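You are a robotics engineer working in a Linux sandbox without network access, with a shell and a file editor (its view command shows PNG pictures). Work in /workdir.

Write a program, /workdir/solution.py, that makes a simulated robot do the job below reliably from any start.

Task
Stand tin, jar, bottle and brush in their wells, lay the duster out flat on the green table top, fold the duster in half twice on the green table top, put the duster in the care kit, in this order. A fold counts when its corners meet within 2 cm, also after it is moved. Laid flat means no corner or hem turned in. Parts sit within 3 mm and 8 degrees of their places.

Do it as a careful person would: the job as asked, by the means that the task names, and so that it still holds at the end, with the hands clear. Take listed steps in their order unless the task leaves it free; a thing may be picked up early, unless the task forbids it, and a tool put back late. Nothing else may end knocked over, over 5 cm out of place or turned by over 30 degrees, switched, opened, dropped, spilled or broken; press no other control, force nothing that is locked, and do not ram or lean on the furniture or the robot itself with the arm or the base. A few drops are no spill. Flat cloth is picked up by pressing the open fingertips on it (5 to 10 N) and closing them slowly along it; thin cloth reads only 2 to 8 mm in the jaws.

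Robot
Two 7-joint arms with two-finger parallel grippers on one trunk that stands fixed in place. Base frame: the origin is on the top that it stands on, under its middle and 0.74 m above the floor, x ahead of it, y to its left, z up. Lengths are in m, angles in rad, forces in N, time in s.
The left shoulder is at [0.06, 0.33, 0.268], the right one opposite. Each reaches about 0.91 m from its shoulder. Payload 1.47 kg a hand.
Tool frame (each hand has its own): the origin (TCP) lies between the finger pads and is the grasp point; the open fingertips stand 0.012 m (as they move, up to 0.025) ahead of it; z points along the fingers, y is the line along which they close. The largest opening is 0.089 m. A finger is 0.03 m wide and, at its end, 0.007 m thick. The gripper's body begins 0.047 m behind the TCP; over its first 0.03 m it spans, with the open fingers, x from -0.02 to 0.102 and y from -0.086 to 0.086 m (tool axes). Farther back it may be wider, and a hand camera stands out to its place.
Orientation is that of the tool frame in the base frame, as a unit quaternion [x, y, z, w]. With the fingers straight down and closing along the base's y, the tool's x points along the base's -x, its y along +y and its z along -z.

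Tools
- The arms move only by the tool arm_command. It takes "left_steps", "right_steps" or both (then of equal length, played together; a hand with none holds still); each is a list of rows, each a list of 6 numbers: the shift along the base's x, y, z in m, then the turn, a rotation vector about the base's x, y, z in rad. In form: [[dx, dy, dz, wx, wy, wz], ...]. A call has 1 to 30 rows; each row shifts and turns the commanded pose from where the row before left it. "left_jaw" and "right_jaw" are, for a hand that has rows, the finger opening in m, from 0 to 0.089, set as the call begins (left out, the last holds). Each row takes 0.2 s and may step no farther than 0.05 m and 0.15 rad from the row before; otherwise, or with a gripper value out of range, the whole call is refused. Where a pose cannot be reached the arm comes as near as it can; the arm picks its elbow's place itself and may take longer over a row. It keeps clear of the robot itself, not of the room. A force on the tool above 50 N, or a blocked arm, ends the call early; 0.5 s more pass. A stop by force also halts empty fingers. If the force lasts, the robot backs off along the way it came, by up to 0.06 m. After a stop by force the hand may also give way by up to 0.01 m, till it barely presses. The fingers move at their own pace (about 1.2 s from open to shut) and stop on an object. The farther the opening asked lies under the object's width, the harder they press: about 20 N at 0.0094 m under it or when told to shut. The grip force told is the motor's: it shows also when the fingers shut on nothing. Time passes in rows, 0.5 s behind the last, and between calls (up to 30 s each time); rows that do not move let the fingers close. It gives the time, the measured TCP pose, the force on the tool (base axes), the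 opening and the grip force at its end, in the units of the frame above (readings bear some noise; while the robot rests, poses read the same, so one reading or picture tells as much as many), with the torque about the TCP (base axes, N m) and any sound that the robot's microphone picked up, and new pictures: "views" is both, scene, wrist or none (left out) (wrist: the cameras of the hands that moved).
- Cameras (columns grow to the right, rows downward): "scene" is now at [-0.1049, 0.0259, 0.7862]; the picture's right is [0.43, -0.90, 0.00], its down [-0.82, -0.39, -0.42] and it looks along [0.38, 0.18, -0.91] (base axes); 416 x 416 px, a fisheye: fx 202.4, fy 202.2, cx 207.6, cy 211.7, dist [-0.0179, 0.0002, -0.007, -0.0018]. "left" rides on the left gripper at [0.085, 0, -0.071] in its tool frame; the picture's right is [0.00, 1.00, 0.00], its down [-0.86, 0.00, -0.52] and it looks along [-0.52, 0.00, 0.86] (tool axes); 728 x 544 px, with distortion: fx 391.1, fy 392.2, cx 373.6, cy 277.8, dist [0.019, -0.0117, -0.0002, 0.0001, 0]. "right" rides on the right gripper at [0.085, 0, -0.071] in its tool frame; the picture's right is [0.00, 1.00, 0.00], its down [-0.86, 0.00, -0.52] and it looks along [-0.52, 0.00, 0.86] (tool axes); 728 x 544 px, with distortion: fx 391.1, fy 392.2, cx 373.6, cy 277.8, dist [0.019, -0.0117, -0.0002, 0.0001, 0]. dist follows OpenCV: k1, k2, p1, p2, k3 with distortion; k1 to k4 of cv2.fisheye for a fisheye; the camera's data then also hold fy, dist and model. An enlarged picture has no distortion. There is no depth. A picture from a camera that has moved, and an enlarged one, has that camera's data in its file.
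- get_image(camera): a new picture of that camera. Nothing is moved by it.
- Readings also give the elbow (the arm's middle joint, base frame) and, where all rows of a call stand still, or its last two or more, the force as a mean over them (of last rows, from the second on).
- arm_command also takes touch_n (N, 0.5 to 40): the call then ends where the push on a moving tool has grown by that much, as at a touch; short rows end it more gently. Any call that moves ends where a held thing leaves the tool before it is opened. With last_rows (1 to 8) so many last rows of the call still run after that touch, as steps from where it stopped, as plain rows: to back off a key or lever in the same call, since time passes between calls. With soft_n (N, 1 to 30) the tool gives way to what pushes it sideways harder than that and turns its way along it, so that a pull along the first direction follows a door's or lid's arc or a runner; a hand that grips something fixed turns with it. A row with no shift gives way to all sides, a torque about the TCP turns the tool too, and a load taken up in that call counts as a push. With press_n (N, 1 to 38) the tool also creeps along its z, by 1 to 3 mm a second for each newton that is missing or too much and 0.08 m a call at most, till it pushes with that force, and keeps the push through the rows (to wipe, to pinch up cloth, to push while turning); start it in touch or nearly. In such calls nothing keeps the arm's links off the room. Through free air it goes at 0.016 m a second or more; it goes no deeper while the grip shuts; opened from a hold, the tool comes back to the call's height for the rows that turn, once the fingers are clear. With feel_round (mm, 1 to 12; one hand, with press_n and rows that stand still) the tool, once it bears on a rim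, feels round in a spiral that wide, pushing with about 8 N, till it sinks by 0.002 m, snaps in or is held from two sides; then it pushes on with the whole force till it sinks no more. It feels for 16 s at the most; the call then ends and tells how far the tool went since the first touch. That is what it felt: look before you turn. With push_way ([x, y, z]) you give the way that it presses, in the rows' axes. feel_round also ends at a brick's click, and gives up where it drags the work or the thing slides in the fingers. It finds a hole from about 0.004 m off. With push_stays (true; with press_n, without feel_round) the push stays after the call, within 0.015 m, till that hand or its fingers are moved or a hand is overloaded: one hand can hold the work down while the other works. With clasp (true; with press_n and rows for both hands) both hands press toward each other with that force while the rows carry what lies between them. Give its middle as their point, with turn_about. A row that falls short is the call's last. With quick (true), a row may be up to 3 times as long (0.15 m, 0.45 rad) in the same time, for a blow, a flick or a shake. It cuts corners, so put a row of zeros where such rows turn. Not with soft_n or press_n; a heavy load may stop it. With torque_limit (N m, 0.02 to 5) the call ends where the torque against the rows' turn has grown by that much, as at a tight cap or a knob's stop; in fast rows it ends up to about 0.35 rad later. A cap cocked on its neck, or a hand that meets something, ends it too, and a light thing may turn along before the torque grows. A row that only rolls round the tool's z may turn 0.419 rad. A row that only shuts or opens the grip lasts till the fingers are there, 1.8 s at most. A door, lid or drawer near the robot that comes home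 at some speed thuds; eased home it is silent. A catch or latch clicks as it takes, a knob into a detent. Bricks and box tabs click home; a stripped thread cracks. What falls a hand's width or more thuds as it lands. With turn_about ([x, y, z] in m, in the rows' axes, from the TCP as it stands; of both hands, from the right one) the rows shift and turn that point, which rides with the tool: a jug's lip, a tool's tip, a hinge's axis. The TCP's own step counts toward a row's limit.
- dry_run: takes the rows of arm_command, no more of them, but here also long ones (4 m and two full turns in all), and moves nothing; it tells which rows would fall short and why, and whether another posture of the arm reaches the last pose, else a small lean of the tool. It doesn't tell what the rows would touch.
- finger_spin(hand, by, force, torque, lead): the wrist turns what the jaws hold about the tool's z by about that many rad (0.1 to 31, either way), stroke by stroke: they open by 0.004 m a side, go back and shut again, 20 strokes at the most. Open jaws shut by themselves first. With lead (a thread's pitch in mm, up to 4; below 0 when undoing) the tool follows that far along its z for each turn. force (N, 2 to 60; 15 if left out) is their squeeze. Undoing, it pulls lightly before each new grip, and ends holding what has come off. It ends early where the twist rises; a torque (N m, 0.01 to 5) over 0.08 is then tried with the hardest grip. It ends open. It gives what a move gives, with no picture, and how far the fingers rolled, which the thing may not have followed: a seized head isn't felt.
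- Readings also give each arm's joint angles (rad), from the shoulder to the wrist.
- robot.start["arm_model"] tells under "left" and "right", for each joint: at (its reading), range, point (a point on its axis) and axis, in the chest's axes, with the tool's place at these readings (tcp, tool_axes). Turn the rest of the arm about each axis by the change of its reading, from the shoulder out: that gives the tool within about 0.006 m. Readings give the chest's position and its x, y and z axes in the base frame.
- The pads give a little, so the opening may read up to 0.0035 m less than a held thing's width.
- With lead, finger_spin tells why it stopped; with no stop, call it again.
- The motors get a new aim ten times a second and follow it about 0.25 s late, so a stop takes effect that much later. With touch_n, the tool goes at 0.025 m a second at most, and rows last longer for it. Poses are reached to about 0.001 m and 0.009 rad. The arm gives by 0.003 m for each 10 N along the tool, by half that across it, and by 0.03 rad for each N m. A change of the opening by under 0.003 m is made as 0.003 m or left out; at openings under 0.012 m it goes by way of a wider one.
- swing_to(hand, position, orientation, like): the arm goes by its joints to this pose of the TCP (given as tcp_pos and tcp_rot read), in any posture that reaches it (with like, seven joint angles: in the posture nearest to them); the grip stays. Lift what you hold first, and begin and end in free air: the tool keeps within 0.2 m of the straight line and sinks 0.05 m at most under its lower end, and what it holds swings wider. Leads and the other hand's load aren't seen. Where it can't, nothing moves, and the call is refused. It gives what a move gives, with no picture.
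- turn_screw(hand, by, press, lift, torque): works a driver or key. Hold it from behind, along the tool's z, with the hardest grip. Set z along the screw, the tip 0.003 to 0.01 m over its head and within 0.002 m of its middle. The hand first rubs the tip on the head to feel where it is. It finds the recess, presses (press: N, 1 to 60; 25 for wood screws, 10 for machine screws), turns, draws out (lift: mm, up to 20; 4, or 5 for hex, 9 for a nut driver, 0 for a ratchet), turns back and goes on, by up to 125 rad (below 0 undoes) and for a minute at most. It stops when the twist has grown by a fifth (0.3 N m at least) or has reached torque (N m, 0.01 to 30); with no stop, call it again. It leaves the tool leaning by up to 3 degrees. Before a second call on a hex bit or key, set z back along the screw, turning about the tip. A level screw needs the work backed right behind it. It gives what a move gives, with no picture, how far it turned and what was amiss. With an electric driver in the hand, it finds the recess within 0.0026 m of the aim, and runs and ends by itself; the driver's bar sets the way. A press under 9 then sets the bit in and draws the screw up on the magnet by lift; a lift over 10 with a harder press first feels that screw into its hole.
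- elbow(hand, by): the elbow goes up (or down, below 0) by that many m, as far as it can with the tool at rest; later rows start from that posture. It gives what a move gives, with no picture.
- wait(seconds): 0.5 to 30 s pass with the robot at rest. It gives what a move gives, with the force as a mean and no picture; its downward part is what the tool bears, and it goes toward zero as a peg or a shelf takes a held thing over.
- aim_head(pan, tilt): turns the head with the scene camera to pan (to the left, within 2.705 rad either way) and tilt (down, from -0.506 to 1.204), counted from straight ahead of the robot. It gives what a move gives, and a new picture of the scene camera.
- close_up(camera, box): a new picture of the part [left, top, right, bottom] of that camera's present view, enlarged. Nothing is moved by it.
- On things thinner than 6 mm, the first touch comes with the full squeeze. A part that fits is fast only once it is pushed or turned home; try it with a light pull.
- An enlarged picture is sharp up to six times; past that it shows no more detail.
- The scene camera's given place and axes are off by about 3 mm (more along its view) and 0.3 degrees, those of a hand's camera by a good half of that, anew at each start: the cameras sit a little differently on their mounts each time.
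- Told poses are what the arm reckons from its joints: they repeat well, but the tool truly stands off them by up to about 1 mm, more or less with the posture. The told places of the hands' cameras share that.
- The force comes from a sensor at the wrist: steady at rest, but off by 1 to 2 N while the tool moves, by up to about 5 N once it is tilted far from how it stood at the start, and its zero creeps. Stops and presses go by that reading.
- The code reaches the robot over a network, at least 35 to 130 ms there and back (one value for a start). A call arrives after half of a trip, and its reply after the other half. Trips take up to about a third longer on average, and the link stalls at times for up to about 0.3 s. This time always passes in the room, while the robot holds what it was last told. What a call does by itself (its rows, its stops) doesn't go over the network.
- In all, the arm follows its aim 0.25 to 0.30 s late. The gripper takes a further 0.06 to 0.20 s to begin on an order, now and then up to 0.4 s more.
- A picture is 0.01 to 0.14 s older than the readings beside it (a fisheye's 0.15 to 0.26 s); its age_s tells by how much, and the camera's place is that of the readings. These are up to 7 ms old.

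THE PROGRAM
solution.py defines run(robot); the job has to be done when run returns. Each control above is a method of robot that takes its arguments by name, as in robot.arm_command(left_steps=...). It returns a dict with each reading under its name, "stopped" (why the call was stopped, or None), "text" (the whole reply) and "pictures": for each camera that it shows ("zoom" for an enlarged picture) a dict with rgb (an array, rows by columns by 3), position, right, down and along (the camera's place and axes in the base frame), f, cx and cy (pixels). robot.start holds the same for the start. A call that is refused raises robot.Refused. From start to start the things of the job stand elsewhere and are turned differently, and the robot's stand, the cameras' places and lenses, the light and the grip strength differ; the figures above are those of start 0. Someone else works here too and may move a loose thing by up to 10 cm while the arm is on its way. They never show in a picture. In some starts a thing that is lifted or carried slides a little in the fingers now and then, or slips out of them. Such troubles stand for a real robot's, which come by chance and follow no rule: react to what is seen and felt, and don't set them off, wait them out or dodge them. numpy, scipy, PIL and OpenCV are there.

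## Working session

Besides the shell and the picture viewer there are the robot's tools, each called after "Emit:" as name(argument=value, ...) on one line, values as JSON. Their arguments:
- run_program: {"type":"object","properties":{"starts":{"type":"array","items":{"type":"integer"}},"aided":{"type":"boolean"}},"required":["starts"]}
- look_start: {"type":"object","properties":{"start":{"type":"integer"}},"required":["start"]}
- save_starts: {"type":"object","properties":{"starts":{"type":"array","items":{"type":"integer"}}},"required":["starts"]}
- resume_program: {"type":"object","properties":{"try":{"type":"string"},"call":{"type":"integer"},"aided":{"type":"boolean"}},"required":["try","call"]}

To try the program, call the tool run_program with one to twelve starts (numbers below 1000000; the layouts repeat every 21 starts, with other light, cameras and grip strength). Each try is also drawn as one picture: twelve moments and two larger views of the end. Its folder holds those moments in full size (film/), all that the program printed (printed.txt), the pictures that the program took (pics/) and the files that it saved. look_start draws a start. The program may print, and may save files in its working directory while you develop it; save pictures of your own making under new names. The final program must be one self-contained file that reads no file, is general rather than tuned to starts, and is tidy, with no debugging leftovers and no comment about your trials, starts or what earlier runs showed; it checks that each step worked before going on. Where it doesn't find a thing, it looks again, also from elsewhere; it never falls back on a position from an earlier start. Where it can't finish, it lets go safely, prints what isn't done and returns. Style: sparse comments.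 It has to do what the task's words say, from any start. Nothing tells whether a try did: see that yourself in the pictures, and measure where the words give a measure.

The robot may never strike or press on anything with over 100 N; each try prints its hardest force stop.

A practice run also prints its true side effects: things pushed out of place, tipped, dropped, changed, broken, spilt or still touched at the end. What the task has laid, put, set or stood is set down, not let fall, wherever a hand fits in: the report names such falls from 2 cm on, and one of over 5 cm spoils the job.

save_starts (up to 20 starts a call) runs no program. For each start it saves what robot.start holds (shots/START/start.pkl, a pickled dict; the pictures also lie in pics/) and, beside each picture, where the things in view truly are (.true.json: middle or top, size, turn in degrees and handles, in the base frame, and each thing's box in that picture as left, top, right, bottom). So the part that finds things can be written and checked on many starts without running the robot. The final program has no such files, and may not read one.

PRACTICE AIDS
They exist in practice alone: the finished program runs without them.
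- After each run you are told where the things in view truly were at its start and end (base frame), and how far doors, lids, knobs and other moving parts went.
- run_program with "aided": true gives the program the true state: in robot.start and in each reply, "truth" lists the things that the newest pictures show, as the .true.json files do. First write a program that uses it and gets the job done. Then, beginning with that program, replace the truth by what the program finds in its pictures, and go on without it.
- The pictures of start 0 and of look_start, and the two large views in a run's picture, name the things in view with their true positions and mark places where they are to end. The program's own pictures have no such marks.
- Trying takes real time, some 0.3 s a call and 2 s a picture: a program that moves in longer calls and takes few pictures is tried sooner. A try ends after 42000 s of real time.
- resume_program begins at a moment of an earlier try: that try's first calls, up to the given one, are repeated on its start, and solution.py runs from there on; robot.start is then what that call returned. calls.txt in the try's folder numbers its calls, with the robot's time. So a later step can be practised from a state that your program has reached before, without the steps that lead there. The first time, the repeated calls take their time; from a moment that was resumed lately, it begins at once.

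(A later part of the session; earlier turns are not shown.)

```bash
cd /workdir; cat src/65_outline.py src/70_hands.py
```

```text
# ---------------------------------------------------------------- the duster's outline

SIDE, CELL = 0.289, 0.0015


class Corner:
    """A convex bend of the outline. Its quality tells how much it looks like one of the cloth's own corners."""

    def __init__(self, rim, index):
        def legs(near, far):
            steps = np.arange(int(near / CELL), int(far / CELL))
            return [rim[(index + sign * steps) % len(rim)] for sign in (1, -1)]

        self.index, self.point = index, rim[index]
        near, far = ([unit(leg.mean(0) - self.point) for leg in legs(*span)] for span in ((0.008, 0.02), (0.03, 0.055)))
        self.angle, tip = (np.arccos(np.clip(a @ b, -1, 1)) for a, b in (far, near))
        self.inward = unit(perp(far[0] - far[1]))
        bent = max(abs(cross2(a, b)) for a, b in zip(near, far))
        square = np.interp(np.degrees(self.angle), [25, 60, 80, 98, 125, 160], [0.55, 0.6, 1.0, 1.0, 0.35, 0.1])
        self.quality = square * np.interp(tip - self.angle, [0.15, 0.7], [1.0, 0.7]) * np.interp(bent, [0.15, 0.5], [1.0, 0.8])


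class Outline:
    def __init__(self, grid, mask):
        self.grid, self.mask, self.points = grid, mask, grid[mask]
        self.area, self.centre = mask.sum() * CELL ** 2, grid[mask].mean(0)
        self.depth = ndimage.distance_transform_edt(mask) * CELL
        rim = max(cv2.findContours(mask.astype(np.uint8), cv2.RETR_EXTERNAL, cv2.CHAIN_APPROX_NONE)[0], key=len)[:, 0]
        rim = ndimage.gaussian_filter1d(grid[rim[:, 1], rim[:, 0]], 0.8, axis=0, mode="wrap")
        rim = rim if cross2(rim, np.roll(rim, -1, 0)).sum() > 0 else rim[::-1]
        run = np.r_[0, np.linalg.norm(np.diff(rim, axis=0), axis=1).cumsum()]
        self.rim = rim = np.stack([np.interp(np.arange(0, run[-1], CELL), run, v) for v in rim.T], -1)
        bend = sum(np.arctan2(cross2(a, b), (a * b).sum(1))
                   for a, b in ((rim - np.roll(rim, k, 0), np.roll(rim, -k, 0) - rim) for k in (6, 20))) / 2
        peaks = np.flatnonzero((bend == ndimage.maximum_filter1d(bend, 41, mode="wrap")) & (bend > 0.4))
        self.corners = [Corner(rim, index) for index in peaks]

    def inside(self, points):
        """How deep in the outline the points lie."""
        where = (np.asarray(points) - self.grid[0, 0]) / CELL
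        return ndimage.map_coordinates(self.depth, np.moveaxis(np.atleast_2d(where), -1, 0), order=1)

    def waviness(self, a, b):
        """How far the rim between two corners strays from a straight line."""
        rim, count = np.roll(self.rim, -a.index, 0), (b.index - a.index) % len(self.rim)
        return min(np.abs(cross2(part - a.point, unit(b.point - a.point))).max() for part in (rim[:count + 1], rim[count:]))

    def chord(self, a, b):
        """The ends of the outline's chord on the line through two points."""
        points = a + np.arange(-0.2, 0.5, 0.001)[:, None] * unit(b - a)
        inside = self.inside(points) > CELL / 2
        return points[inside][[0, -1]] if inside.any() else np.array([a, a])

    def quad(self):
        """The four points of the rim that reach farthest toward the corners of its box, counterclockwise."""
        yaw = np.radians(cv2.minAreaRect(self.rim.astype(np.float32))[2])
        return np.array([self.rim[(self.rim @ heading(yaw + (k + 0.5) * np.pi / 2)).argmax()] for k in range(4)])

    def size(self):
        """The sides of its box, the shorter first."""
        return np.sort(cv2.minAreaRect(self.rim.astype(np.float32))[1])

    def frame(self):
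        """The points where the hems, drawn on straight, would meet."""
        quad, found = self.quad(), []
        for k, point in enumerate(quad):
            normals, offsets = [], []
            for step in (1, -1):
                along, way = unit(quad[(k + step) % 4] - point), self.rim - point
                hem = self.rim[(np.abs(way @ along - 0.075) < 0.045) & (np.abs(way @ perp(along)) < 0.03)]
                normals.append(np.linalg.svd(hem - hem.mean(0), full_matrices=False)[2][1] if len(hem) > 20 else perp(along))
                offsets.append(normals[-1] @ (hem.mean(0) if len(hem) > 20 else point))
            found.append(np.linalg.lstsq(normals, offsets, rcond=None)[0])
        return np.array(found)

    def shortfalls(self):
        """How far the rim stays behind each of those points."""
        frame = self.frame()
        outs = unit(frame - self.centre)
        return (frame * outs).sum(1) - (self.rim @ outs.T).max(0)

    def widths(self):
        """From hem to hem, at several places along each pair of hems."""
        a, b, c, d = self.frame()
        return np.array([[norm(np.diff(self.chord(p + t * (q - p), s + t * (r - s)), axis=0)) for t in np.linspace(0.1, 0.9, 8)]
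                         for p, q, r, s in ((a, b, c, d), (b, c, d, a))])


def sides_of(quad):
    return np.linalg.norm(np.roll(quad, -1, 0) - quad, axis=1)


def cloth_in(view, points, kit):
    """How far the points show cloth, with the pale sheen on its folds, and how far they are in sight."""
    (orange, seen), warm = view.sample("orange", points), view.sample("warm", points)[0]
    sheen = ndimage.binary_dilation(orange > 0.5, iterations=3) & ~box(KIT_HALF)(local(points, kit))
    return np.where(sheen, warm, orange), seen


def outline_in(views, grid, kit):
    """The cloth's outline from these views, or None, and the points of it that border on what is not in sight."""
    hits, seen = np.zeros((2,) + grid.shape[:2], np.float32)
    for view in views:
        more, shown = cloth_in(view, at(grid, 0.003 + TRAY_FLOOR * box(KIT_HALF)(local(grid, kit))), kit)
        hits, seen = np.where((shown > 0.99) & (seen <= 0.99), more, hits), np.maximum(seen, shown)
    labels, count = ndimage.label(ndimage.binary_opening(hits > 0.5, iterations=1))
    if not count:
        return None, []
    mask = ndimage.binary_fill_holes(labels == 1 + np.bincount(labels.ravel())[1:].argmax())
    if mask.sum() * CELL ** 2 < 0.002:
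        return None, []
    return Outline(grid, mask), grid[ndimage.binary_dilation(mask, iterations=3) & ~mask & (seen < 0.99)]


def view_from_above(rig, spot, height):
    """A picture with the spot in the gap between the fingers."""
    for hand, yaw in itertools.product(HANDS, (0.0, -0.4, 0.4, -0.8)):
        R = down(yaw, 0.42)
        p = at(spot, height) - R @ LENS
        if rig.park(other(hand)) and rig.travel(hand, p, R, 0.089):
            return rig.look(hand)
    return rig.outlook("left", *PARKED["left"])


def overlook(rig, height=0.46):
    """The duster's whole outline as it lies now."""
    x0, x1, y0, y1 = rig.table + [0, 0.08, 0, 0]
    y0 = min(y0, rig.kit[1] - 0.2)
    grid = plan_grid([(x0 + x1) / 2, (y0 + y1) / 2], [(x1 - x0) / 2, (y1 - y0) / 2], CELL)
    spot = rig.cloth.mean(0) if len(rig.cloth) else np.array([0.35, 0.15])
    views, outline = [], None
    for elsewhere in ([0.35, 0.15], [0.35, -0.15], [0.25, 0.25], [0.45, 0.0]):
        views.append(view_from_above(rig, np.clip(spot, [0.3, -0.32], [0.5, 0.25]), height))
        rig.fit_kit(views[-1])
        outline, cut = outline_in(views, grid, rig.kit)
        if outline and len(cut) < 20:
            break
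        spot, height = (np.array(elsewhere), 0.46) if outline is None else ((cut.mean(0) + outline.centre) / 2, height)
    if outline is None or len(cut) > 150:
        raise Retry("the duster is not in sight")
    rig.cloth = outline.points[::40]
    return outline


def measure(rig, height):
    """The outline as seen from straight above its middle."""
    before, outline = rig.cloth.mean(0) if len(rig.cloth) else np.zeros(2), overlook(rig, height)
    return outline if norm(outline.centre - before) < 0.025 else overlook(rig, height)


def check_unmoved(rig, hands, outline):
    """From the waiting hands' cameras, see that the cloth under them still has this outline."""
    for hand in hands:
        grid = plan_grid(tips(rig, hand)[:2], 0.08, CELL)
        hits, seen = cloth_in(rig.look(hand), at(grid, 0.004), rig.kit)
        known, shown = outline.inside(grid) > 0, seen > 0.99
        if (known & (hits > 0.5) & shown).sum() < 0.7 * ((known | (hits > 0.5)) & shown).sum():
            raise Retry("the duster has moved")


# ---------------------------------------------------------------- handling cloth

NOBODY = np.zeros((0, 4))


def tip_pose(point, R, opening=0.0):
    """The tool pose with the fingertips over a point and their lowest corner at its height."""
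    return point + 0.015 * abs(R[2, 0]) * UP - tip_length(opening) * R[:, 2], R


def follows(rig, hand, q, poses, jaw):
    """Whether one arm can go down with open fingers to the third of these poses, and on with shut ones."""
    postures = rig.trace(hand, q, line(*poses[:3]), jaw, NOBODY) and rig.trace(hand, q, line(*poses), 0.01, NOBODY)
    return bool(postures) and (hand == "right" or min(abs(q[1]) for q in postures) > 0.25)


class Errand:
    """One hand's poses for a move on the cloth: over it, just above it, and on with shut fingers."""

    def __init__(self, rig, hand, poses, jaw, paired=False):
        aside = [0, -0.12 * (paired and hand == "right"), 0]
        self.rig, self.hand, self.jaw = rig, hand, jaw
        self.poses = [(at(poses[0][0] + aside, 0.17), poses[0][1])] + poses

    def suits(self, q):
        return follows(self.rig, self.hand, q, self.poses, self.jaw)

    def postures(self):
        found = self.rig.postures(self.hand, *self.poses[0], self.jaw, NOBODY)
        return list(itertools.islice(filter(self.suits, found), 3))


def stops_of(errands):
    return [dict(zip((errand.hand for errand in errands), poses)) for poses in zip(*(errand.poses for errand in errands))]


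def agree(rig, errands, postures):
    stops, jaw = stops_of(errands), max(errand.jaw for errand in errands)
    return all(rig.trace_both(together(*part), postures, opening, strict=True)
               for part, opening in ((stops[:3], jaw), (stops, 0.01)))


def rehearse(rig, errands):
    """Postures from which the hands can play their errands together, or None."""
    if not all(errand.postures for errand in errands):
        return None
    if len(errands) == 1:
        rig.park(other(errands[0].hand))
    choices = itertools.product(*([(errand.hand, q) for q in errand.postures] for errand in errands))
    return next((choice for choice in map(dict, choices) if agree(rig, errands, choice)), None)


def get_ready(rig, errands):
    """Bring the empty hands over the cloth, in postures that suit their errands."""
    postures = rehearse(rig, errands)
    if postures is None:
        return False
    if len(errands) == 2:
        rig.park("right")
    for errand in errands:
        def suits(q):
            return errand.suits(q) and agree(rig, errands, postures | {errand.hand: q})

        if not rig.travel(errand.hand, *errand.poses[0], errand.jaw, suits):
            return False
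        postures[errand.hand] = rig.joints(errand.hand)
    play(rig, stops_of(errands)[1], jaws={errand.hand: errand.jaw for errand in errands})
    return True


def can_play(rig, *stops):
    return rig.trace_both(together({hand: rig.aims[hand] for hand in stops[0]}, *stops), give=0.01) is not None


def play(rig, *stops, step=0.04, jaws=None, **options):
    if not can_play(rig, *stops):
        raise Retry("the arms cannot make that move")
    paths = together({hand: rig.aims[hand] for hand in stops[0]}, *stops, step=step)
    reply = rig.glide(paths, jaws, **options)
    if not reply["stopped"] and any(norm(rig.pose(hand)[0] - path[-1][0]) > 0.02 for hand, path in paths.items()):
        raise Retry("an arm fell short")
    return reply


def press(rig, hands, force, **options):
    """Lower the fingers from just above the cloth till they press on it."""
    for _ in range(8):
        before = [rig.pose(hand)[0][2] for hand in hands]
        rig.call("arm_command", **{hand + "_steps": [STILL] * 5 for hand in hands}, press_n=force, push_way=[0, 0, -1], **options)
        if all(z - rig.pose(hand)[0][2] < 0.001 for hand, z in zip(hands, before)):
            return


def descend(rig, stop):
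    paths = together({hand: rig.aims[hand] for hand in stop}, stop, step=0.01)
    if rig.glide(paths, touch_n=6)["stopped"] and max(tips(rig, hand)[2] for hand in stop) > 0.024:
        raise Retry("something is under the fingers")


def pinch(rig, hands, force):
    """Gather cloth between the pressing fingers. Only a last close from a narrow gap brings the full squeeze."""
    press(rig, hands, force)
    gaps = {hand: 0.005 for hand in hands}
    for _ in range(3):
        rig.set_jaws(gaps, 5, press_n=force, push_way=[0, 0, -1])
        rig.set_jaws({hand: 0.0 for hand in gaps}, 4, press_n=force, push_way=[0, 0, -1])
        gaps = {hand: max(0.005, rig.opening(hand) + 0.0035) for hand in gaps if rig.state[hand + "_finger_force"] < 12}
        if not gaps:
            return


def take_up(rig, errands, force, tries=3):
    """Go down and pinch; fingers that come up empty try again from a wider gap."""
    for attempt in range(tries):
        stop, jaws = stops_of(errands)[2], {errand.hand: min(errand.jaw + 0.012 * attempt, 0.089) for errand in errands}
        if attempt:
            rig.glide({hand: [(p + 0.008 * UP, R)] for hand, (p, R) in stop.items()})
            rig.set_jaws(jaws)
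        descend(rig, stop)
        pinch(rig, list(stop), force + 1.5 * attempt)
        errands = [errand for errand in errands if not holding(rig, errand.hand)]
        if not errands:
            return
    raise Retry("the duster is not between the fingers")


def tilt_for(rig, hand, point):
    """How far the fingers should lean away from the shoulder, for the arm to reach this point."""
    return np.interp(rig.arms[hand].reach(point) + 0.3 * max(point[2] - 0.12, 0), [0.14, 0.33, 0.58, 0.85], [-0.65, 0, 0, 0.6])


def pitch_for(rig, hand, point, yaw):
    """As much of that lean as keeps both fingertips at one height."""
    along = np.cos(yaw - rig.arms[hand].bearing(point))
    return np.clip(tilt_for(rig, hand, point) * along / (0.85 * along ** 2 + 0.15), -0.55, 0.55)


def leaning(rig, hand, point, yaw):
    axis = -perp(heading(rig.arms[hand].bearing(point)))
    return tip_pose(point, turned(at(tilt_for(rig, hand, point) * axis, 0.0)) @ down(yaw))


def tips(rig, hand):
    p, R = rig.aims[hand]
    return p + tip_length(0.0) * R[:, 2]


def tighten(rig, safe, most):
    """Draw the hands apart to a span that the cloth surely has, then on till it pulls; gives the span."""
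    way = unit(at(tips(rig, "left") - tips(rig, "right"), 0.0))

    def span():
        return norm(tips(rig, "left") - tips(rig, "right"))

    def pull_at(goal):
        stop = {hand: (rig.aims[hand][0] + sign * (goal - span()) / 2 * way, rig.aims[hand][1]) for hand, sign in zip(HANDS, (1, -1))}
        play(rig, stop)
        return (rig.force("right") - rig.force("left")) @ way / 2

    if safe < most - 0.01:
        slack = pull_at(safe - 0.01)
        for goal in np.arange(safe, most, 0.007):
            if pull_at(goal) > slack + 0.9:
                return goal - 0.008
    return most


def holding(rig, hand):
    return 0.0004 < rig.opening(hand) < 0.02


def release(rig):
    """Lower what the fingers may hold, open them and lift them clear."""
    shut = [hand for hand in HANDS if rig.opening(hand) < 0.025]
    for hand in (hand for hand in shut if holding(rig, hand) and tips(rig, hand)[2] > 0.06):
        path = line(rig.aims[hand], (rig.aims[hand][0] - (tips(rig, hand)[2] - 0.045) * UP, rig.aims[hand][1]), step=0.02)
        while path and not rig.trace(hand, rig.joints(hand), path, 0.01):
            path.pop()
        if path:
            rig.glide({hand: path})
    if shut:
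        rig.set_jaws({hand: 0.04 for hand in shut})
    for hand in HANDS:
        if tips(rig, hand)[2] < 0.09:
            rig.shift(hand, (0.1 - tips(rig, hand)[2]) * UP, step=0.03)
        rig.get_clear(hand)
```

```bash
cd /workdir; cat src/80_flatten.py
```

```text
# ---------------------------------------------------------------- laying the duster flat

SIGN = {"left": 1, "right": -1}
SPAN = 0.25


def lane(rig):
    """The middle of the free strip of table beside the kit."""
    edge = placed(KIT_HALF * np.array([[1, 1], [1, -1], [-1, 1], [-1, -1]]), rig.kit)[:, 1].max()
    return max(edge + SIDE / 2 + 0.025, 0.12)


class Grip:
    """A pinch in the midst of the cloth."""

    force, low, clear = 9, 0.016, 0.36

    def __init__(self, point, yaw):
        self.point, self.yaw, self.out, self.jaw = point, yaw, perp(heading(yaw)), 0.06

    def approach(self, rig, hand):
        R = down(self.yaw, pitch_for(rig, hand, at(self.point, 0.0), self.yaw))
        return [tip_pose(at(self.point, z), R, opening) for z, opening in ((0.06, self.jaw), (self.low, self.jaw), (0.035, 0.0))]


class Hold(Grip):
    """A grip on the very edge at a corner: one finger lands on the cloth, the other on the table beside it."""

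    force, low, clear = 6, 0.007, 0.2

    def __init__(self, outline, corner, side, flip):
        self.side, self.out = side, heading(angle_of(-corner.inward) + side * (np.pi - max(corner.angle, 1.2)) / 2)
        depth = np.interp(np.degrees(corner.angle), [60, 90, 135], [0.038, 0.032, 0.026] if side else [0.042, 0.039, 0.028])
        self.inner = inner = corner.point + depth * corner.inward
        self.inset = depth / np.sqrt(2)
        rim = np.roll(outline.rim, 40 - corner.index, 0)[:80] - inner
        self.jaw = float(np.clip((rim[np.abs(rim @ perp(self.out)) < 0.014] @ self.out).max(initial=0.0) + 0.003, 0.02, 0.05))
        self.point, self.yaw = inner + self.jaw / 2 * self.out, angle_of(self.out) + flip * np.pi / 2


def holds_at(outline, corner):
    return [Hold(outline, corner, side, flip) for side in (0, 1, -1) for flip in (1, -1)]


def let_lie(rig, outs):
    """Open the fingers and brush the tips that they held outward."""
    rig.glide({hand: [(rig.aims[hand][0] + at(t * out, z), rig.aims[hand][1]) for t, z in
                      ((0, -0.004), (0, -0.004), (0.005, -0.004), (0.011, -0.004), (0.018, -0.004), (0.025, -0.004),
                       (0.032, -0.003), (0.036, 0.015), (0.036, 0.05), (0.036, 0.085))]
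               for hand, out in outs.items()}, {hand: 0.024 for hand in outs})


class Lay:
    """The way of two hands that hang the cloth from a corner each and draw it onto the table, along x or against it."""

    def __init__(self, rig, corners, way):
        across = corners["left"].point - corners["right"].point
        self.rig, self.way, self.width = rig, way, norm(across)
        self.centre, self.turn = corners["right"].point + across / 2, wrap(np.pi / 2 - angle_of(across))
        self.ahead = np.sign(sum(corner.inward for corner in corners.values()) @ perp(across))
        self.end = np.array([rig.table[1] - (0.07 if way > 0 else 0.325), lane(rig)])

    def out(self, hand, hold):
        """The way from the laid cloth's corner out through the fingers."""
        slant = wrap(angle_of([self.ahead, SIGN[hand]]) + hold.side * np.pi / 4 - angle_of([self.ahead, 0]))
        return heading(angle_of([self.way, 0]) + slant * self.way * self.ahead)

    def pose(self, hand, hold, share, centre, z, span):
        change = self.turn + wrap(angle_of(self.way * self.ahead * self.out(hand, hold)) - angle_of(hold.out) - self.turn)
        point = centre + SIGN[hand] * span / 2 * heading(np.pi / 2 - (1 - share) * self.turn)
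        return leaning(self.rig, hand, at(point, z), hold.yaw + share * change)

    def lift(self, hand, hold):
        hang = self.end - [0.3 * self.way, 0]
        return [self.pose(hand, hold, share, self.centre + (hang - self.centre) * share ** 2, z, min(self.width - 0.055, 0.22))
                for share, z in ((0.1, 0.17), (0.55, 0.28), (1, 0.31))]

    def draw(self, hand, hold, span, wipe=False):
        """With wipe, the cloth is drawn in over the table's far edge, which turns out what is tucked under."""
        path = ((-0.345, 0.3), (-0.345, 0.12), (-0.22, 0.04)) if wipe else ((-0.3, 0.28), (-0.255, 0.25))
        return [self.pose(hand, hold, 1, self.end + [t * self.way, 0], z, span) for t, z in path + ((-0.015, 0.012), (0, 0.008))]

    def errand(self, hand, hold):
        poses = hold.approach(self.rig, hand) + self.lift(hand, hold) + self.draw(hand, hold, SPAN)
        poses.append((poses[-1][0] + at(0.036 * self.out(hand, hold), 0.01), poses[-1][1]))
        return Errand(self.rig, hand, poses, hold.jaw, True)


def lays(rig, outline, pair, ways):
    """The ways to lay the cloth from this pair of corners, the likeliest first."""
    for way, order in itertools.product(ways, (1, -1)):
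        corners = dict(zip(HANDS, sorted(pair, key=lambda corner: -corner.point[1])[::order]))
        lay, options = Lay(rig, corners, way), []
        for hand in HANDS:
            holds = sorted(holds_at(outline, corners[hand]), key=lambda hold: abs(lay.out(hand, hold)[1]))
            options.append([(hold, errand) for hold in holds for errand in [lay.errand(hand, hold)] if errand.postures])
            if not options[-1]:
                break
        else:
            for (i, left), (k, right) in sorted(itertools.product(*map(enumerate, options)), key=lambda two: two[0][0] + two[1][0])[:8]:
                yield lay, dict(zip(HANDS, (left[0], right[0]))), [left[1], right[1]]


def spread(rig, outline, pair, ways, wipe):
    """Hang the cloth from two corners and draw it onto the table. False if the hands cannot get at them."""
    for lay, holds, errands in lays(rig, outline, pair, ways):
        if get_ready(rig, errands):
            break
    else:
        return False

    def draw(span, wipe=False):
        return [dict(zip(HANDS, poses)) for poses in zip(*(lay.draw(hand, holds[hand], span, wipe) for hand in HANDS))]

    print('lay', lay.way, lay.ahead, round(lay.turn, 2), ''.join('BCD'[int(round(abs(lay.out(h, holds[h])[1]) * 1.8))] for h in HANDS))
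    stops = stops_of(errands)
    take_up(rig, errands, 6)
    play(rig, *stops[3:7], step=0.03)
    span = tighten(rig, norm(holds["left"].inner - holds["right"].inner), SIDE - sum(hold.inset for hold in holds.values()))
    wipe = wipe and lay.way < 0 and all(holding(rig, hand) for hand in HANDS) and can_play(rig, *draw(span, True))
    print('span', round(span, 3), wipe, [(rig.opening(h), rig.state[h + '_finger_force']) for h in HANDS])
    play(rig, *draw(span, wipe), step=0.03)
    let_lie(rig, {hand: lay.out(hand, holds[hand]) for hand in HANDS})
    return True


def draw_out(rig, holds, ways):
    """Hang the cloth from one of these holds and draw it onto the table. False if no hand can get at any."""
    far, near = rig.table[1] - 0.06, rig.table[1] - 0.37
    for hand, hold, way in itertools.product(HANDS, holds, ways):
        start, end = (near, far)[::way]
        yaw = hold.yaw + wrap(angle_of([way, 0]) - angle_of(hold.out))
        poses = hold.approach(rig, hand) + [leaning(rig, hand, at(hold.point, hold.clear), hold.yaw)]
        poses += [leaning(rig, hand, np.array([x, lane(rig), z]), yaw)
                  for x, z in ((start, 0.42), (start, 0.35), (end - 0.02 * way, 0.02), (end, 0.008), (end + 0.036 * way, 0.018))]
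        errands = [Errand(rig, hand, poses, hold.jaw)]
        if get_ready(rig, errands):
            stops = stops_of(errands)
            take_up(rig, errands, hold.force)
            play(rig, *stops[3:-1], step=0.03)
            let_lie(rig, {hand: np.array([way, 0.0])})
            rig.cloth = np.array([[(far + near) / 2, lane(rig)]])
            return True
    return False


def fetch(rig, outline):
    """Take the cloth wherever the fingers fit, and draw it onto the free part of the table."""
    points = outline.points[outline.depth[outline.mask] > 0.015]
    points = points[points[:, 0] < rig.table[1] - 0.05]
    picks = points[rig.chance.permutation(len(points))[:24]]
    return any(draw_out(rig, [Grip(point, rig.kit[2] + k * np.pi / 2) for k in range(4)], (1, -1)) for point in picks)


def promise(outline, a, b, held):
    """How likely two corners of the outline are neighbouring corners of the cloth, or lead to them."""
    distance = norm(a.point - b.point)
    fit = np.interp(distance, [0.13, 0.22, SIDE - 0.02, SIDE + 0.012, SIDE + 0.04], [0.0, 0.5, 1.0, 1.0, 0.0])
    novelty = (1.0, 0.9, 0.2)[sum(any(norm(corner.point - point) < 0.06 for point in held) for corner in (a, b))]
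    return a.quality * b.quality * novelty * fit * np.interp(outline.waviness(a, b), [0.008, 0.03], [1.0, 0.7])


def lies_flat(outline, patience):
    if outline.area < 0.98 * SIDE ** 2:
        return False
    widths, play = outline.widths(), 0.001 * patience
    return widths.min() > max(np.percentile(widths, 80) - 0.007, SIDE - 0.002) - play and outline.shortfalls().max() < 0.009 + play


def lay_anew(rig, outline, held, one_handed):
    """Hang the cloth from its best corners and lay it down; gives the points where it was let go."""
    if box(KIT_HALF)(local(outline.points, rig.kit)).mean() > 0.3 and fetch(rig, outline):
        return []
    share = outline.area / SIDE ** 2
    pairs = [(promise(outline, *pair, held) * rig.chance.uniform(0.85, 1.0), pair)
             for pair in itertools.combinations(outline.corners, 2)]
    pairs = [pair for score, pair in sorted(pairs, key=lambda entry: -entry[0]) if score > 0]
    ways = (-1, 1) if share > 0.55 or rig.chance.random() < 0.5 else (1, -1)
    if not one_handed and any(spread(rig, outline, pair, ways, share > 0.55) for pair in pairs[:5]):
        return [tips(rig, hand)[:2] for hand in HANDS]
    corners = sorted(outline.corners, key=lambda corner: -corner.quality ** 2 * norm(corner.point - outline.centre)
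                     * rig.chance.uniform(0.8, 1.0))
    if not any(draw_out(rig, holds_at(outline, corner), (1, -1) if corner.inward[0] < 0 else (-1, 1)) for corner in corners):
        fetch(rig, outline)
    return []


def flatten(rig, anew=False):
    """Gives the outline of the duster, laid flat; with anew it is laid afresh, however it lies."""
    best, stalls, held, near_misses = 0.0, 0, [], 0
    for _ in range(30):
        try:
            outline = overlook(rig)
            share = outline.area / SIDE ** 2
            if not anew and lies_flat(outline, min(near_misses, 4)):
                return outline
            anew, near_misses = False, near_misses + (share > 0.97)
            best, stalls = (share, 0) if share > best + 0.05 else (best, stalls + 1)
            held = lay_anew(rig, outline, held, share < 0.28 or stalls > 3 and share < 0.6)
            best *= bool(held)
        except Retry as trouble:
            print(trouble)
            release(rig)
    raise GiveUp("the duster is not laid flat")
```

```bash
cd /workdir; cat src/85_fold.py src/90_run.py; cat dev/x4.py; cat dev/stats.py
```

```text
# ---------------------------------------------------------------- folding and packing

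# Ways of the fingertips that lay hanging cloth down, as (distance before the end, height).
LANDING = ((0.2, 0.16), (0.2, 0.142), (0.12, 0.115), (0.01, 0.011), (0, 0.009))
SHORT_LANDING = ((0.18, 0.145), (0.18, 0.125), (0.1, 0.098), (0.01, 0.013), (0, 0.011))
OVER_RIM = ((0.14, 0.2), (0.14, 0.085), (0.085, 0.07), (-0.015, 0.035), (0, 0.016))


class Sling:
    """Two hands that pinch the cloth up at the ends of a line and carry it, hanging from that line."""

    def __init__(self, rig, left, right, top, jaw):
        self.rig, self.top, self.jaw = rig, top, jaw
        self.centre, self.span, self.yaw = (left + right) / 2, norm(left - right) - 0.036, angle_of(left - right)

    def pitches(self, centre, yaw):
        """Leans that suit the reach there and keep the wrists apart."""
        outs = [SIGN[hand] * heading(yaw) for hand in HANDS]
        pitches = np.array([pitch_for(self.rig, hand, at(centre + self.span / 2 * out, 0.0), angle_of(out))
                            for hand, out in zip(HANDS, outs)])
        return pitches - max(0.0, pitches.sum() + 5 * (0.15 - self.span)) / 2

    def errands(self, pitches, stops):
        """Over the cloth, down to it, and on through these stops (centre, yaw, height) as one rigid pair."""
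        def pose(sign, pitch, centre, yaw, z, opening=0.0):
            out = sign * heading(yaw)
            return tip_pose(at(centre + (self.span / 2 - 0.001 * (not opening)) * out, z), down(angle_of(out), pitch), opening)

        stops = [(self.centre, self.yaw, *level) for level in ((0.06, self.jaw), (self.top, self.jaw), (0.04,))] + stops
        return [Errand(self.rig, hand, [pose(SIGN[hand], pitch, *stop) for stop in stops], self.jaw, True)
                for hand, pitch in zip(HANDS, pitches)]

    def plan(self, end, way, landing, clear=0.16):
        """Errands that draw the cloth down along a way to an end, or None if the arms cannot play them."""
        yaw, start = angle_of(perp(way) * np.sign(way[0])), end - landing[0][0] * way
        turn = wrap(yaw - self.yaw)
        stops = [(self.centre + t * (start - self.centre), self.yaw + t * turn, clear)
                 for t in np.linspace(0, 1, 2 + int(abs(turn) / 0.2))]
        stops += [(end - t * way, yaw, z) for t, z in landing + ((-0.025, 0.03),)]
        first, last = self.pitches(self.centre, self.yaw), self.pitches(end, yaw)
        leans = [first + t * (last - first) for t in (0.0, 0.5, 1.0)[:1 + 2 * (norm(last - first) > 0.05)]]
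        options = (self.errands(pitches, stops) for pitches in leans + [first + t * np.array([1, -1]) for t in (0.12, 0.24, -0.12)])
        return next((errands for errands in options if rehearse(self.rig, errands)), None)


def slings(rig, ends, top, jaw):
    ends = sorted(ends, key=lambda point: -point[1])
    return [Sling(rig, *ends[::order], top, jaw) for order in (1, -1) if order > 0 or abs(unit(ends[0] - ends[1])[1]) < 0.6]


def midlines(outline):
    """The two lines that halve the outline, each by its ends."""
    quad = outline.frame()
    middles = (quad + np.roll(quad, -1, 0)) / 2
    return [outline.chord(middles[k], middles[k + 2]) for k in (0, 1)]


def beside_kit(rig, x, way, half, least):
    """Where to end a landing along a way, for cloth of this half width to come to lie around x, clear of the kit."""
    swept = np.array([t * way + s * perp(way) for t in np.linspace(-0.22, 0.03, 9) for s in np.linspace(-half, half, 9)])
    ends = (np.array([x, y]) + 0.06 * way for y in np.arange(least, 0.6, 0.005))
    return next(end for end in ends if not box(KIT_HALF + 0.015)(local(end + swept, rig.kit)).any())


def tip_over(rig, way, reach):
    """Open the fingers and tip the ridge that they held over, the way they went."""
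    sweep = ((0, 0), (0, 0), (0.25, 0.002), (0.5, 0.005), (0.75, 0.01), (1, 0.02), (1, 0.05), (1, 0.1))
    rig.glide({hand: [(rig.aims[hand][0] + at(t * reach * way, z), rig.aims[hand][1]) for t, z in sweep] for hand in HANDS},
              {hand: 0.035 for hand in HANDS})


def hang_and_lay(rig, errands, outline, way, force, reach):
    """False if the hands cannot get at the cloth."""
    if not errands or not get_ready(rig, errands):
        return False
    check_unmoved(rig, HANDS[:1], outline)
    take_up(rig, errands, force, tries=2)
    if play(rig, *stops_of(errands)[3:-1], step=0.02)["stopped"]:
        raise Retry("the duster slipped from the fingers")
    rig.cloth = np.mean([tips(rig, hand)[:2] for hand in HANDS], 0)[None] - 0.055 * way
    tip_over(rig, way, reach)
    return True


def second_folds(rig, ends):
    for sling, sense in itertools.product(slings(rig, ends, 0.011, 0.075), rig.chance.permutation([1, -1])):
        way = np.array([sense, 0.0])
        yield sling.plan(beside_kit(rig, 0.42, way, SIDE / 4, 0.06), way, SHORT_LANDING, 0.145), way


def fold_once(rig, outline):
    """Lift the flat cloth by the ends of its middle line and lay it down aslant, where both hands reach across it."""
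    lines = sorted(midlines(outline), key=lambda ends: abs(ends[0, 0] - ends[1, 0]))
    for ends, slant, sense, back in itertools.product(lines, (-0.75, -0.55, -0.9, -0.35, 0.9), (-1, 1), (0.175, 0.23)):
        way = sense * heading(slant)
        end = beside_kit(rig, rig.table[1] - back, way, SIDE / 2, 0.1)
        if any(errands for errands, _ in second_folds(rig, [end + 0.015 * way, end - 0.13 * way])) and any(
                hang_and_lay(rig, sling.plan(end, way, LANDING), outline, way, 5, 0.025) for sling in slings(rig, ends, 0.008, 0.04)):
            return way
    raise Retry("the hands cannot get at the duster's middle line")


def fold_again(rig, outline):
    """The same across the strip; gives the way to the new spine."""
    for errands, way in second_folds(rig, min(midlines(outline), key=lambda ends: norm(ends[0] - ends[1]))):
        if hang_and_lay(rig, errands, outline, way, 7, 0.0):
            return way
    raise Retry("the hands cannot get at the middle of the strip")


def packings(rig, point, ahead, jaw):
    """Errands that lift the folded cloth by a ridge behind its spine and draw it in over the tray's rim."""
    tray, found = placed(TRAY, rig.kit), []
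    for hand, quarter, flip in itertools.product(HANDS, (1, 2, 3), (1, -1)):
        way, yaw = heading(rig.kit[2] + quarter * np.pi / 2), angle_of(ahead) + flip * np.pi / 2
        turn, end = wrap(angle_of(way) - angle_of(ahead)), tray + (0.06 - jaw) * way
        for turn in [turn] + [turn - 2 * np.pi * np.sign(turn)] * (abs(turn) > 2):
            leans = [pitch_for(rig, hand, at(spot, 0.0), angle) for spot, angle in ((point, yaw), (end, yaw + turn))]
            for pitch in {round(0.5 * sum(leans), 1), 0.0}:
                stops = [(point, 0, *level) for level in ((0.06, jaw), (0.014, jaw), (0.04,))]
                stops += [(point + t * (end - OVER_RIM[0][0] * way - point), t, OVER_RIM[0][1]) for t in np.linspace(0, 1, 4)]
                stops += [(end - t * way, 1, z) for t, z in OVER_RIM[1:]]
                stops += [(end + jaw / 2 * way, 1, z, jaw) for z in (0.014, 0.115)]
                poses = [tip_pose(at(spot, z), down(yaw + t * turn, pitch), *opening) for spot, t, z, *opening in stops]
                found.append((abs(pitch) + 0.1 * abs(turn) + rig.chance.uniform(0, 0.1), Errand(rig, hand, poses, jaw), way))
    return [entry[1:] for entry in sorted(found, key=lambda entry: entry[0])]


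def smooth_out(rig, hand, way, width):
    """Undo the pinch: press, and part the fingers with the hind one staying where it is."""
    press(rig, [hand], 8)
    for jaw in np.linspace(0, width, 7)[1:]:
        step = at((jaw - rig.opening(hand)) / 2 * way, 0.0)
        rig.call("arm_command", **{hand + "_steps": [STILL, [*step, 0, 0, 0], STILL], hand + "_jaw": float(jaw)}, press_n=8, push_way=[0, 0, -1])
    rig.shift(hand, 0.1 * UP, step=0.015)


def pack(rig, outline, spine, jaw=0.075):
    back, front = sorted(max(midlines(outline), key=lambda ends: abs(unit(ends[1] - ends[0]) @ spine)), key=lambda end: end @ spine)
    ahead = unit(front - back)
    for errand, way in packings(rig, front - (0.024 + jaw / 2) * ahead, ahead, jaw):
        if get_ready(rig, [errand]):
            check_unmoved(rig, [errand.hand], outline)
            take_up(rig, [errand], 9, tries=2)
            if play(rig, *stops_of([errand])[3:-2], step=0.02)["stopped"]:
                raise Retry("the duster slipped from the fingers")
            smooth_out(rig, errand.hand, way, jaw)
            rig.cloth = placed(TRAY, rig.kit)[None]
            return
    raise Retry("no hand can take the duster to the kit")


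def is_folded(outline, size, play):
    """Whether the outline is a full rectangle of this size; layers that miss each other make it larger."""
    excess = outline.size() - size
    return -0.014 < excess.min() and excess.max() < play and outline.area > 0.88 * np.prod(size)


def persist(rig, step, size, play, *arguments):
    """Do a step on the folded duster, and once more if it fails and leaves the fold as it was."""
    for last in (False, True):
        outline = measure(rig, 0.25 + size[1] / 2)
        if not is_folded(outline, size, play):
            raise Retry("the duster's corners do not meet")
        try:
            return step(rig, outline, *arguments)
        except Retry as trouble:
            if last:
                raise
            print(trouble)
            release(rig)


def put_away(rig):
    """Lay the duster flat, fold it twice and pack it; after a poor fold, begin again."""
    for attempt in range(12):
        try:
            outline = flatten(rig, anew=attempt > 0)
            side, play = np.median(outline.widths()), 0.012 + 0.0005 * attempt
            strip, packet = np.array([side / 2, side]), np.full(2, side / 2)
            fold_once(rig, outline)
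            spine = persist(rig, fold_again, strip, play)
            persist(rig, pack, packet, play, spine)
            outline = measure(rig, 0.32)
            if is_folded(outline, packet, play + 0.002) and box(TRAY_HALF + 0.002, TRAY)(local(outline.rim, rig.kit)).all():
                return
            print("the duster does not lie folded in the tray")
        except Retry as trouble:
            print(trouble)
            release(rig)
    raise GiveUp("the duster does not lie folded in the kit")


def run(robot):
    rig = Lookout(robot)
    rig.find_table()
    for item in ITEMS:
        stand(rig, item)
    rig.berth = 0.008
    put_away(rig)
import sys; sys.path.insert(0,'/workdir/dev')
import harness,traceback; harness.load(globals()); exec(open('/workdir/dev/watch.py').read())
U,V,ANG,JAW=0.038,0.038,45,0.044
FORCE,HIGH,BACK=7,0.03,0.012
def part(rig,outs,width,force=6,more=0.02):
    hands=list(outs); press(rig,hands,force); was=0
    for jaw in np.linspace(0,width,5)[1:]:
        rig.call('arm_command',**{h+'_steps':[STILL,[*((jaw-was)/2*outs[h]),0,0,0,0],STILL] for h in hands},**{h+'_jaw':float(jaw) for h in hands},press_n=force,push_way=[0,0,-1]); was=jaw
    rig.call('arm_command',**{h+'_steps':[[*(more/5*outs[h]),0,0,0,0]]*5 for h in hands},press_n=4,push_way=[0,0,-1])
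    rig.glide({h:line(rig.aims[h],(rig.aims[h][0]+0.09*UP,rig.aims[h][1]),least=5) for h in hands})
def resid(g,label):
    o=overlook(g); C=corners(g.robot); print(label,' '.join(f'{d*1000:.0f}/{z*1000:.0f}' for d,z in zip(cdist(C[:,:2],o.frame()).min(1),C[:,2])),(sides_of(C)*1000).round()); return o
def lay2(g,o,pics):
    F=o.frame(); F=F[np.argsort(-F[:,0])[:2]]; F=dict(zip(HANDS,F[np.argsort(-F[:,1])])); Y=unit(F['left']-F['right']); X=-perp(Y)
    for flips in itertools.product((1,-1),repeat=2):
        E=[]; outs={}
        for h,f in zip(HANDS,flips):
            s=SIGN[h]; P=F[h]-U*X-s*V*Y; close=np.cos(np.radians(ANG))*X+s*np.sin(np.radians(ANG))*Y; outs[h]=unit(X+s*Y) if ANG==-45 else close
            yaw=angle_of(close)+f*s*np.pi/2; R=down(yaw,pitch_for(g,h,at(P,0.),yaw)); Q=P-s*Y*(0.002+abs(close@Y)*JAW/2)-X*abs(close@X)*JAW/2-0.01*X
            E.append(Errand(g,h,[tip_pose(at(p,z),R,op) for p,z,op in ((P,0.06,JAW),(P,0.008,JAW),(Q,0.03,0),(Q-0.12*X,0.15,0),(Q+BACK*X,HIGH,0),(Q,0.008,0))],JAW,True))
        if get_ready(g,E): break
    else: print('no way'); return
    S=stops_of(E); take_up(g,E,FORCE)
    if pics: wzoom(g,'right',tips(g,'right'),0.07)
    play(g,*S[3:6],step=0.03)
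    if pics: wzoom(g,'right',tips(g,'right'),0.07)
    play(g,S[6],step=0.01); part(g,outs,JAW+0.004)
def run(robot):
    robot,g=resumed(robot); g.berth=0.008
    try:
        g.cloth=np.array([[0.4,0.13]]); o=resid(g,f'{U,V,ANG,JAW}')
        for k in range(2):
            lay2(g,o,k==0); o=resid(g,'after')
    except Exception: print('CRASH',traceback.format_exc()[-400:].replace('\n',' '))
import sys; sys.path.insert(0,'/workdir/dev')
import harness,traceback,time; harness.load(globals()); exec(open('/workdir/dev/watch.py').read())
LIMIT=6500
def run(robot):
    robot,g=start(robot); g.find_table(); t0=time.time(); say=lambda *a:(print(*a),_bp(*a)); import builtins; _bp=lambda *a:None
    def stage(label):
        LOG[-1]['stage']=label; save()
    f0=is_folded
    def folded(o,size,play):
        label='strip' if size[1]>0.2 else 'tray' if box(TRAY_HALF,TRAY)(local(o.centre,g.kit)) else 'packet'
        C=corners(robot); d=cdist(C,C); err=min(max(d[0,1],d[2,3]),max(d[0,3],d[1,2])) if label=='strip' else d.max()
        print('CHECK',label,'n=',robot.n,meet(robot),'excess',((o.size()-size)*1000).round(),'fill',round(o.area/np.prod(size),2),f0(o,size,play))
        LOG[-1].update(stage=label,size=size,err=err); note(f'{label} {err*1000:.0f}')
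        return err<0.03 and label!='tray'
    globals()['is_folded']=folded
    l0=flatten
    def flat(rig,anew=False):
        if time.time()-t0>LIMIT: raise GiveUp('time')
        o=l0(rig,anew); stage('flat'); print('FLAT n=',robot.n,(sides_of(corners(robot))*1000).round(),round(time.time()-t0)); return o
    globals()['flatten']=flat
    o0=overlook
    def look(rig,*a):
        if time.time()-t0>LIMIT+1500: raise GiveUp('time')
        return o0(rig,*a)
    globals()['overlook']=look
    h0=hang_and_lay
    def hang(rig,errands,outline,way,force,reach):
        reach=reach*(rig.chance.random()<0.5); ok=h0(rig,errands,outline,way,force,reach)
        if ok: print('SLING',way.round(2),reach,robot.n); LOG[-1].update(way=way,reach=reach); save()
        return ok
    globals()['hang_and_lay']=hang
    try:
        try:
            for item in ITEMS: stand(g,item)
        except GiveUp as e: print('GIVEUP',e)
        print('items done n=',robot.n); robot.tag='cloth'; g.berth=0.008
        g.park('right'); g.calibrate('left',np.array([min(g.kit[0],0.4),max(g.kit[1]+0.06,-0.1)]))
        put_away(g)
    except GiveUp as e: print('GIVEUP',e)
    except Exception: print('CRASH',traceback.format_exc()[-600:].replace('\n',' '))
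```

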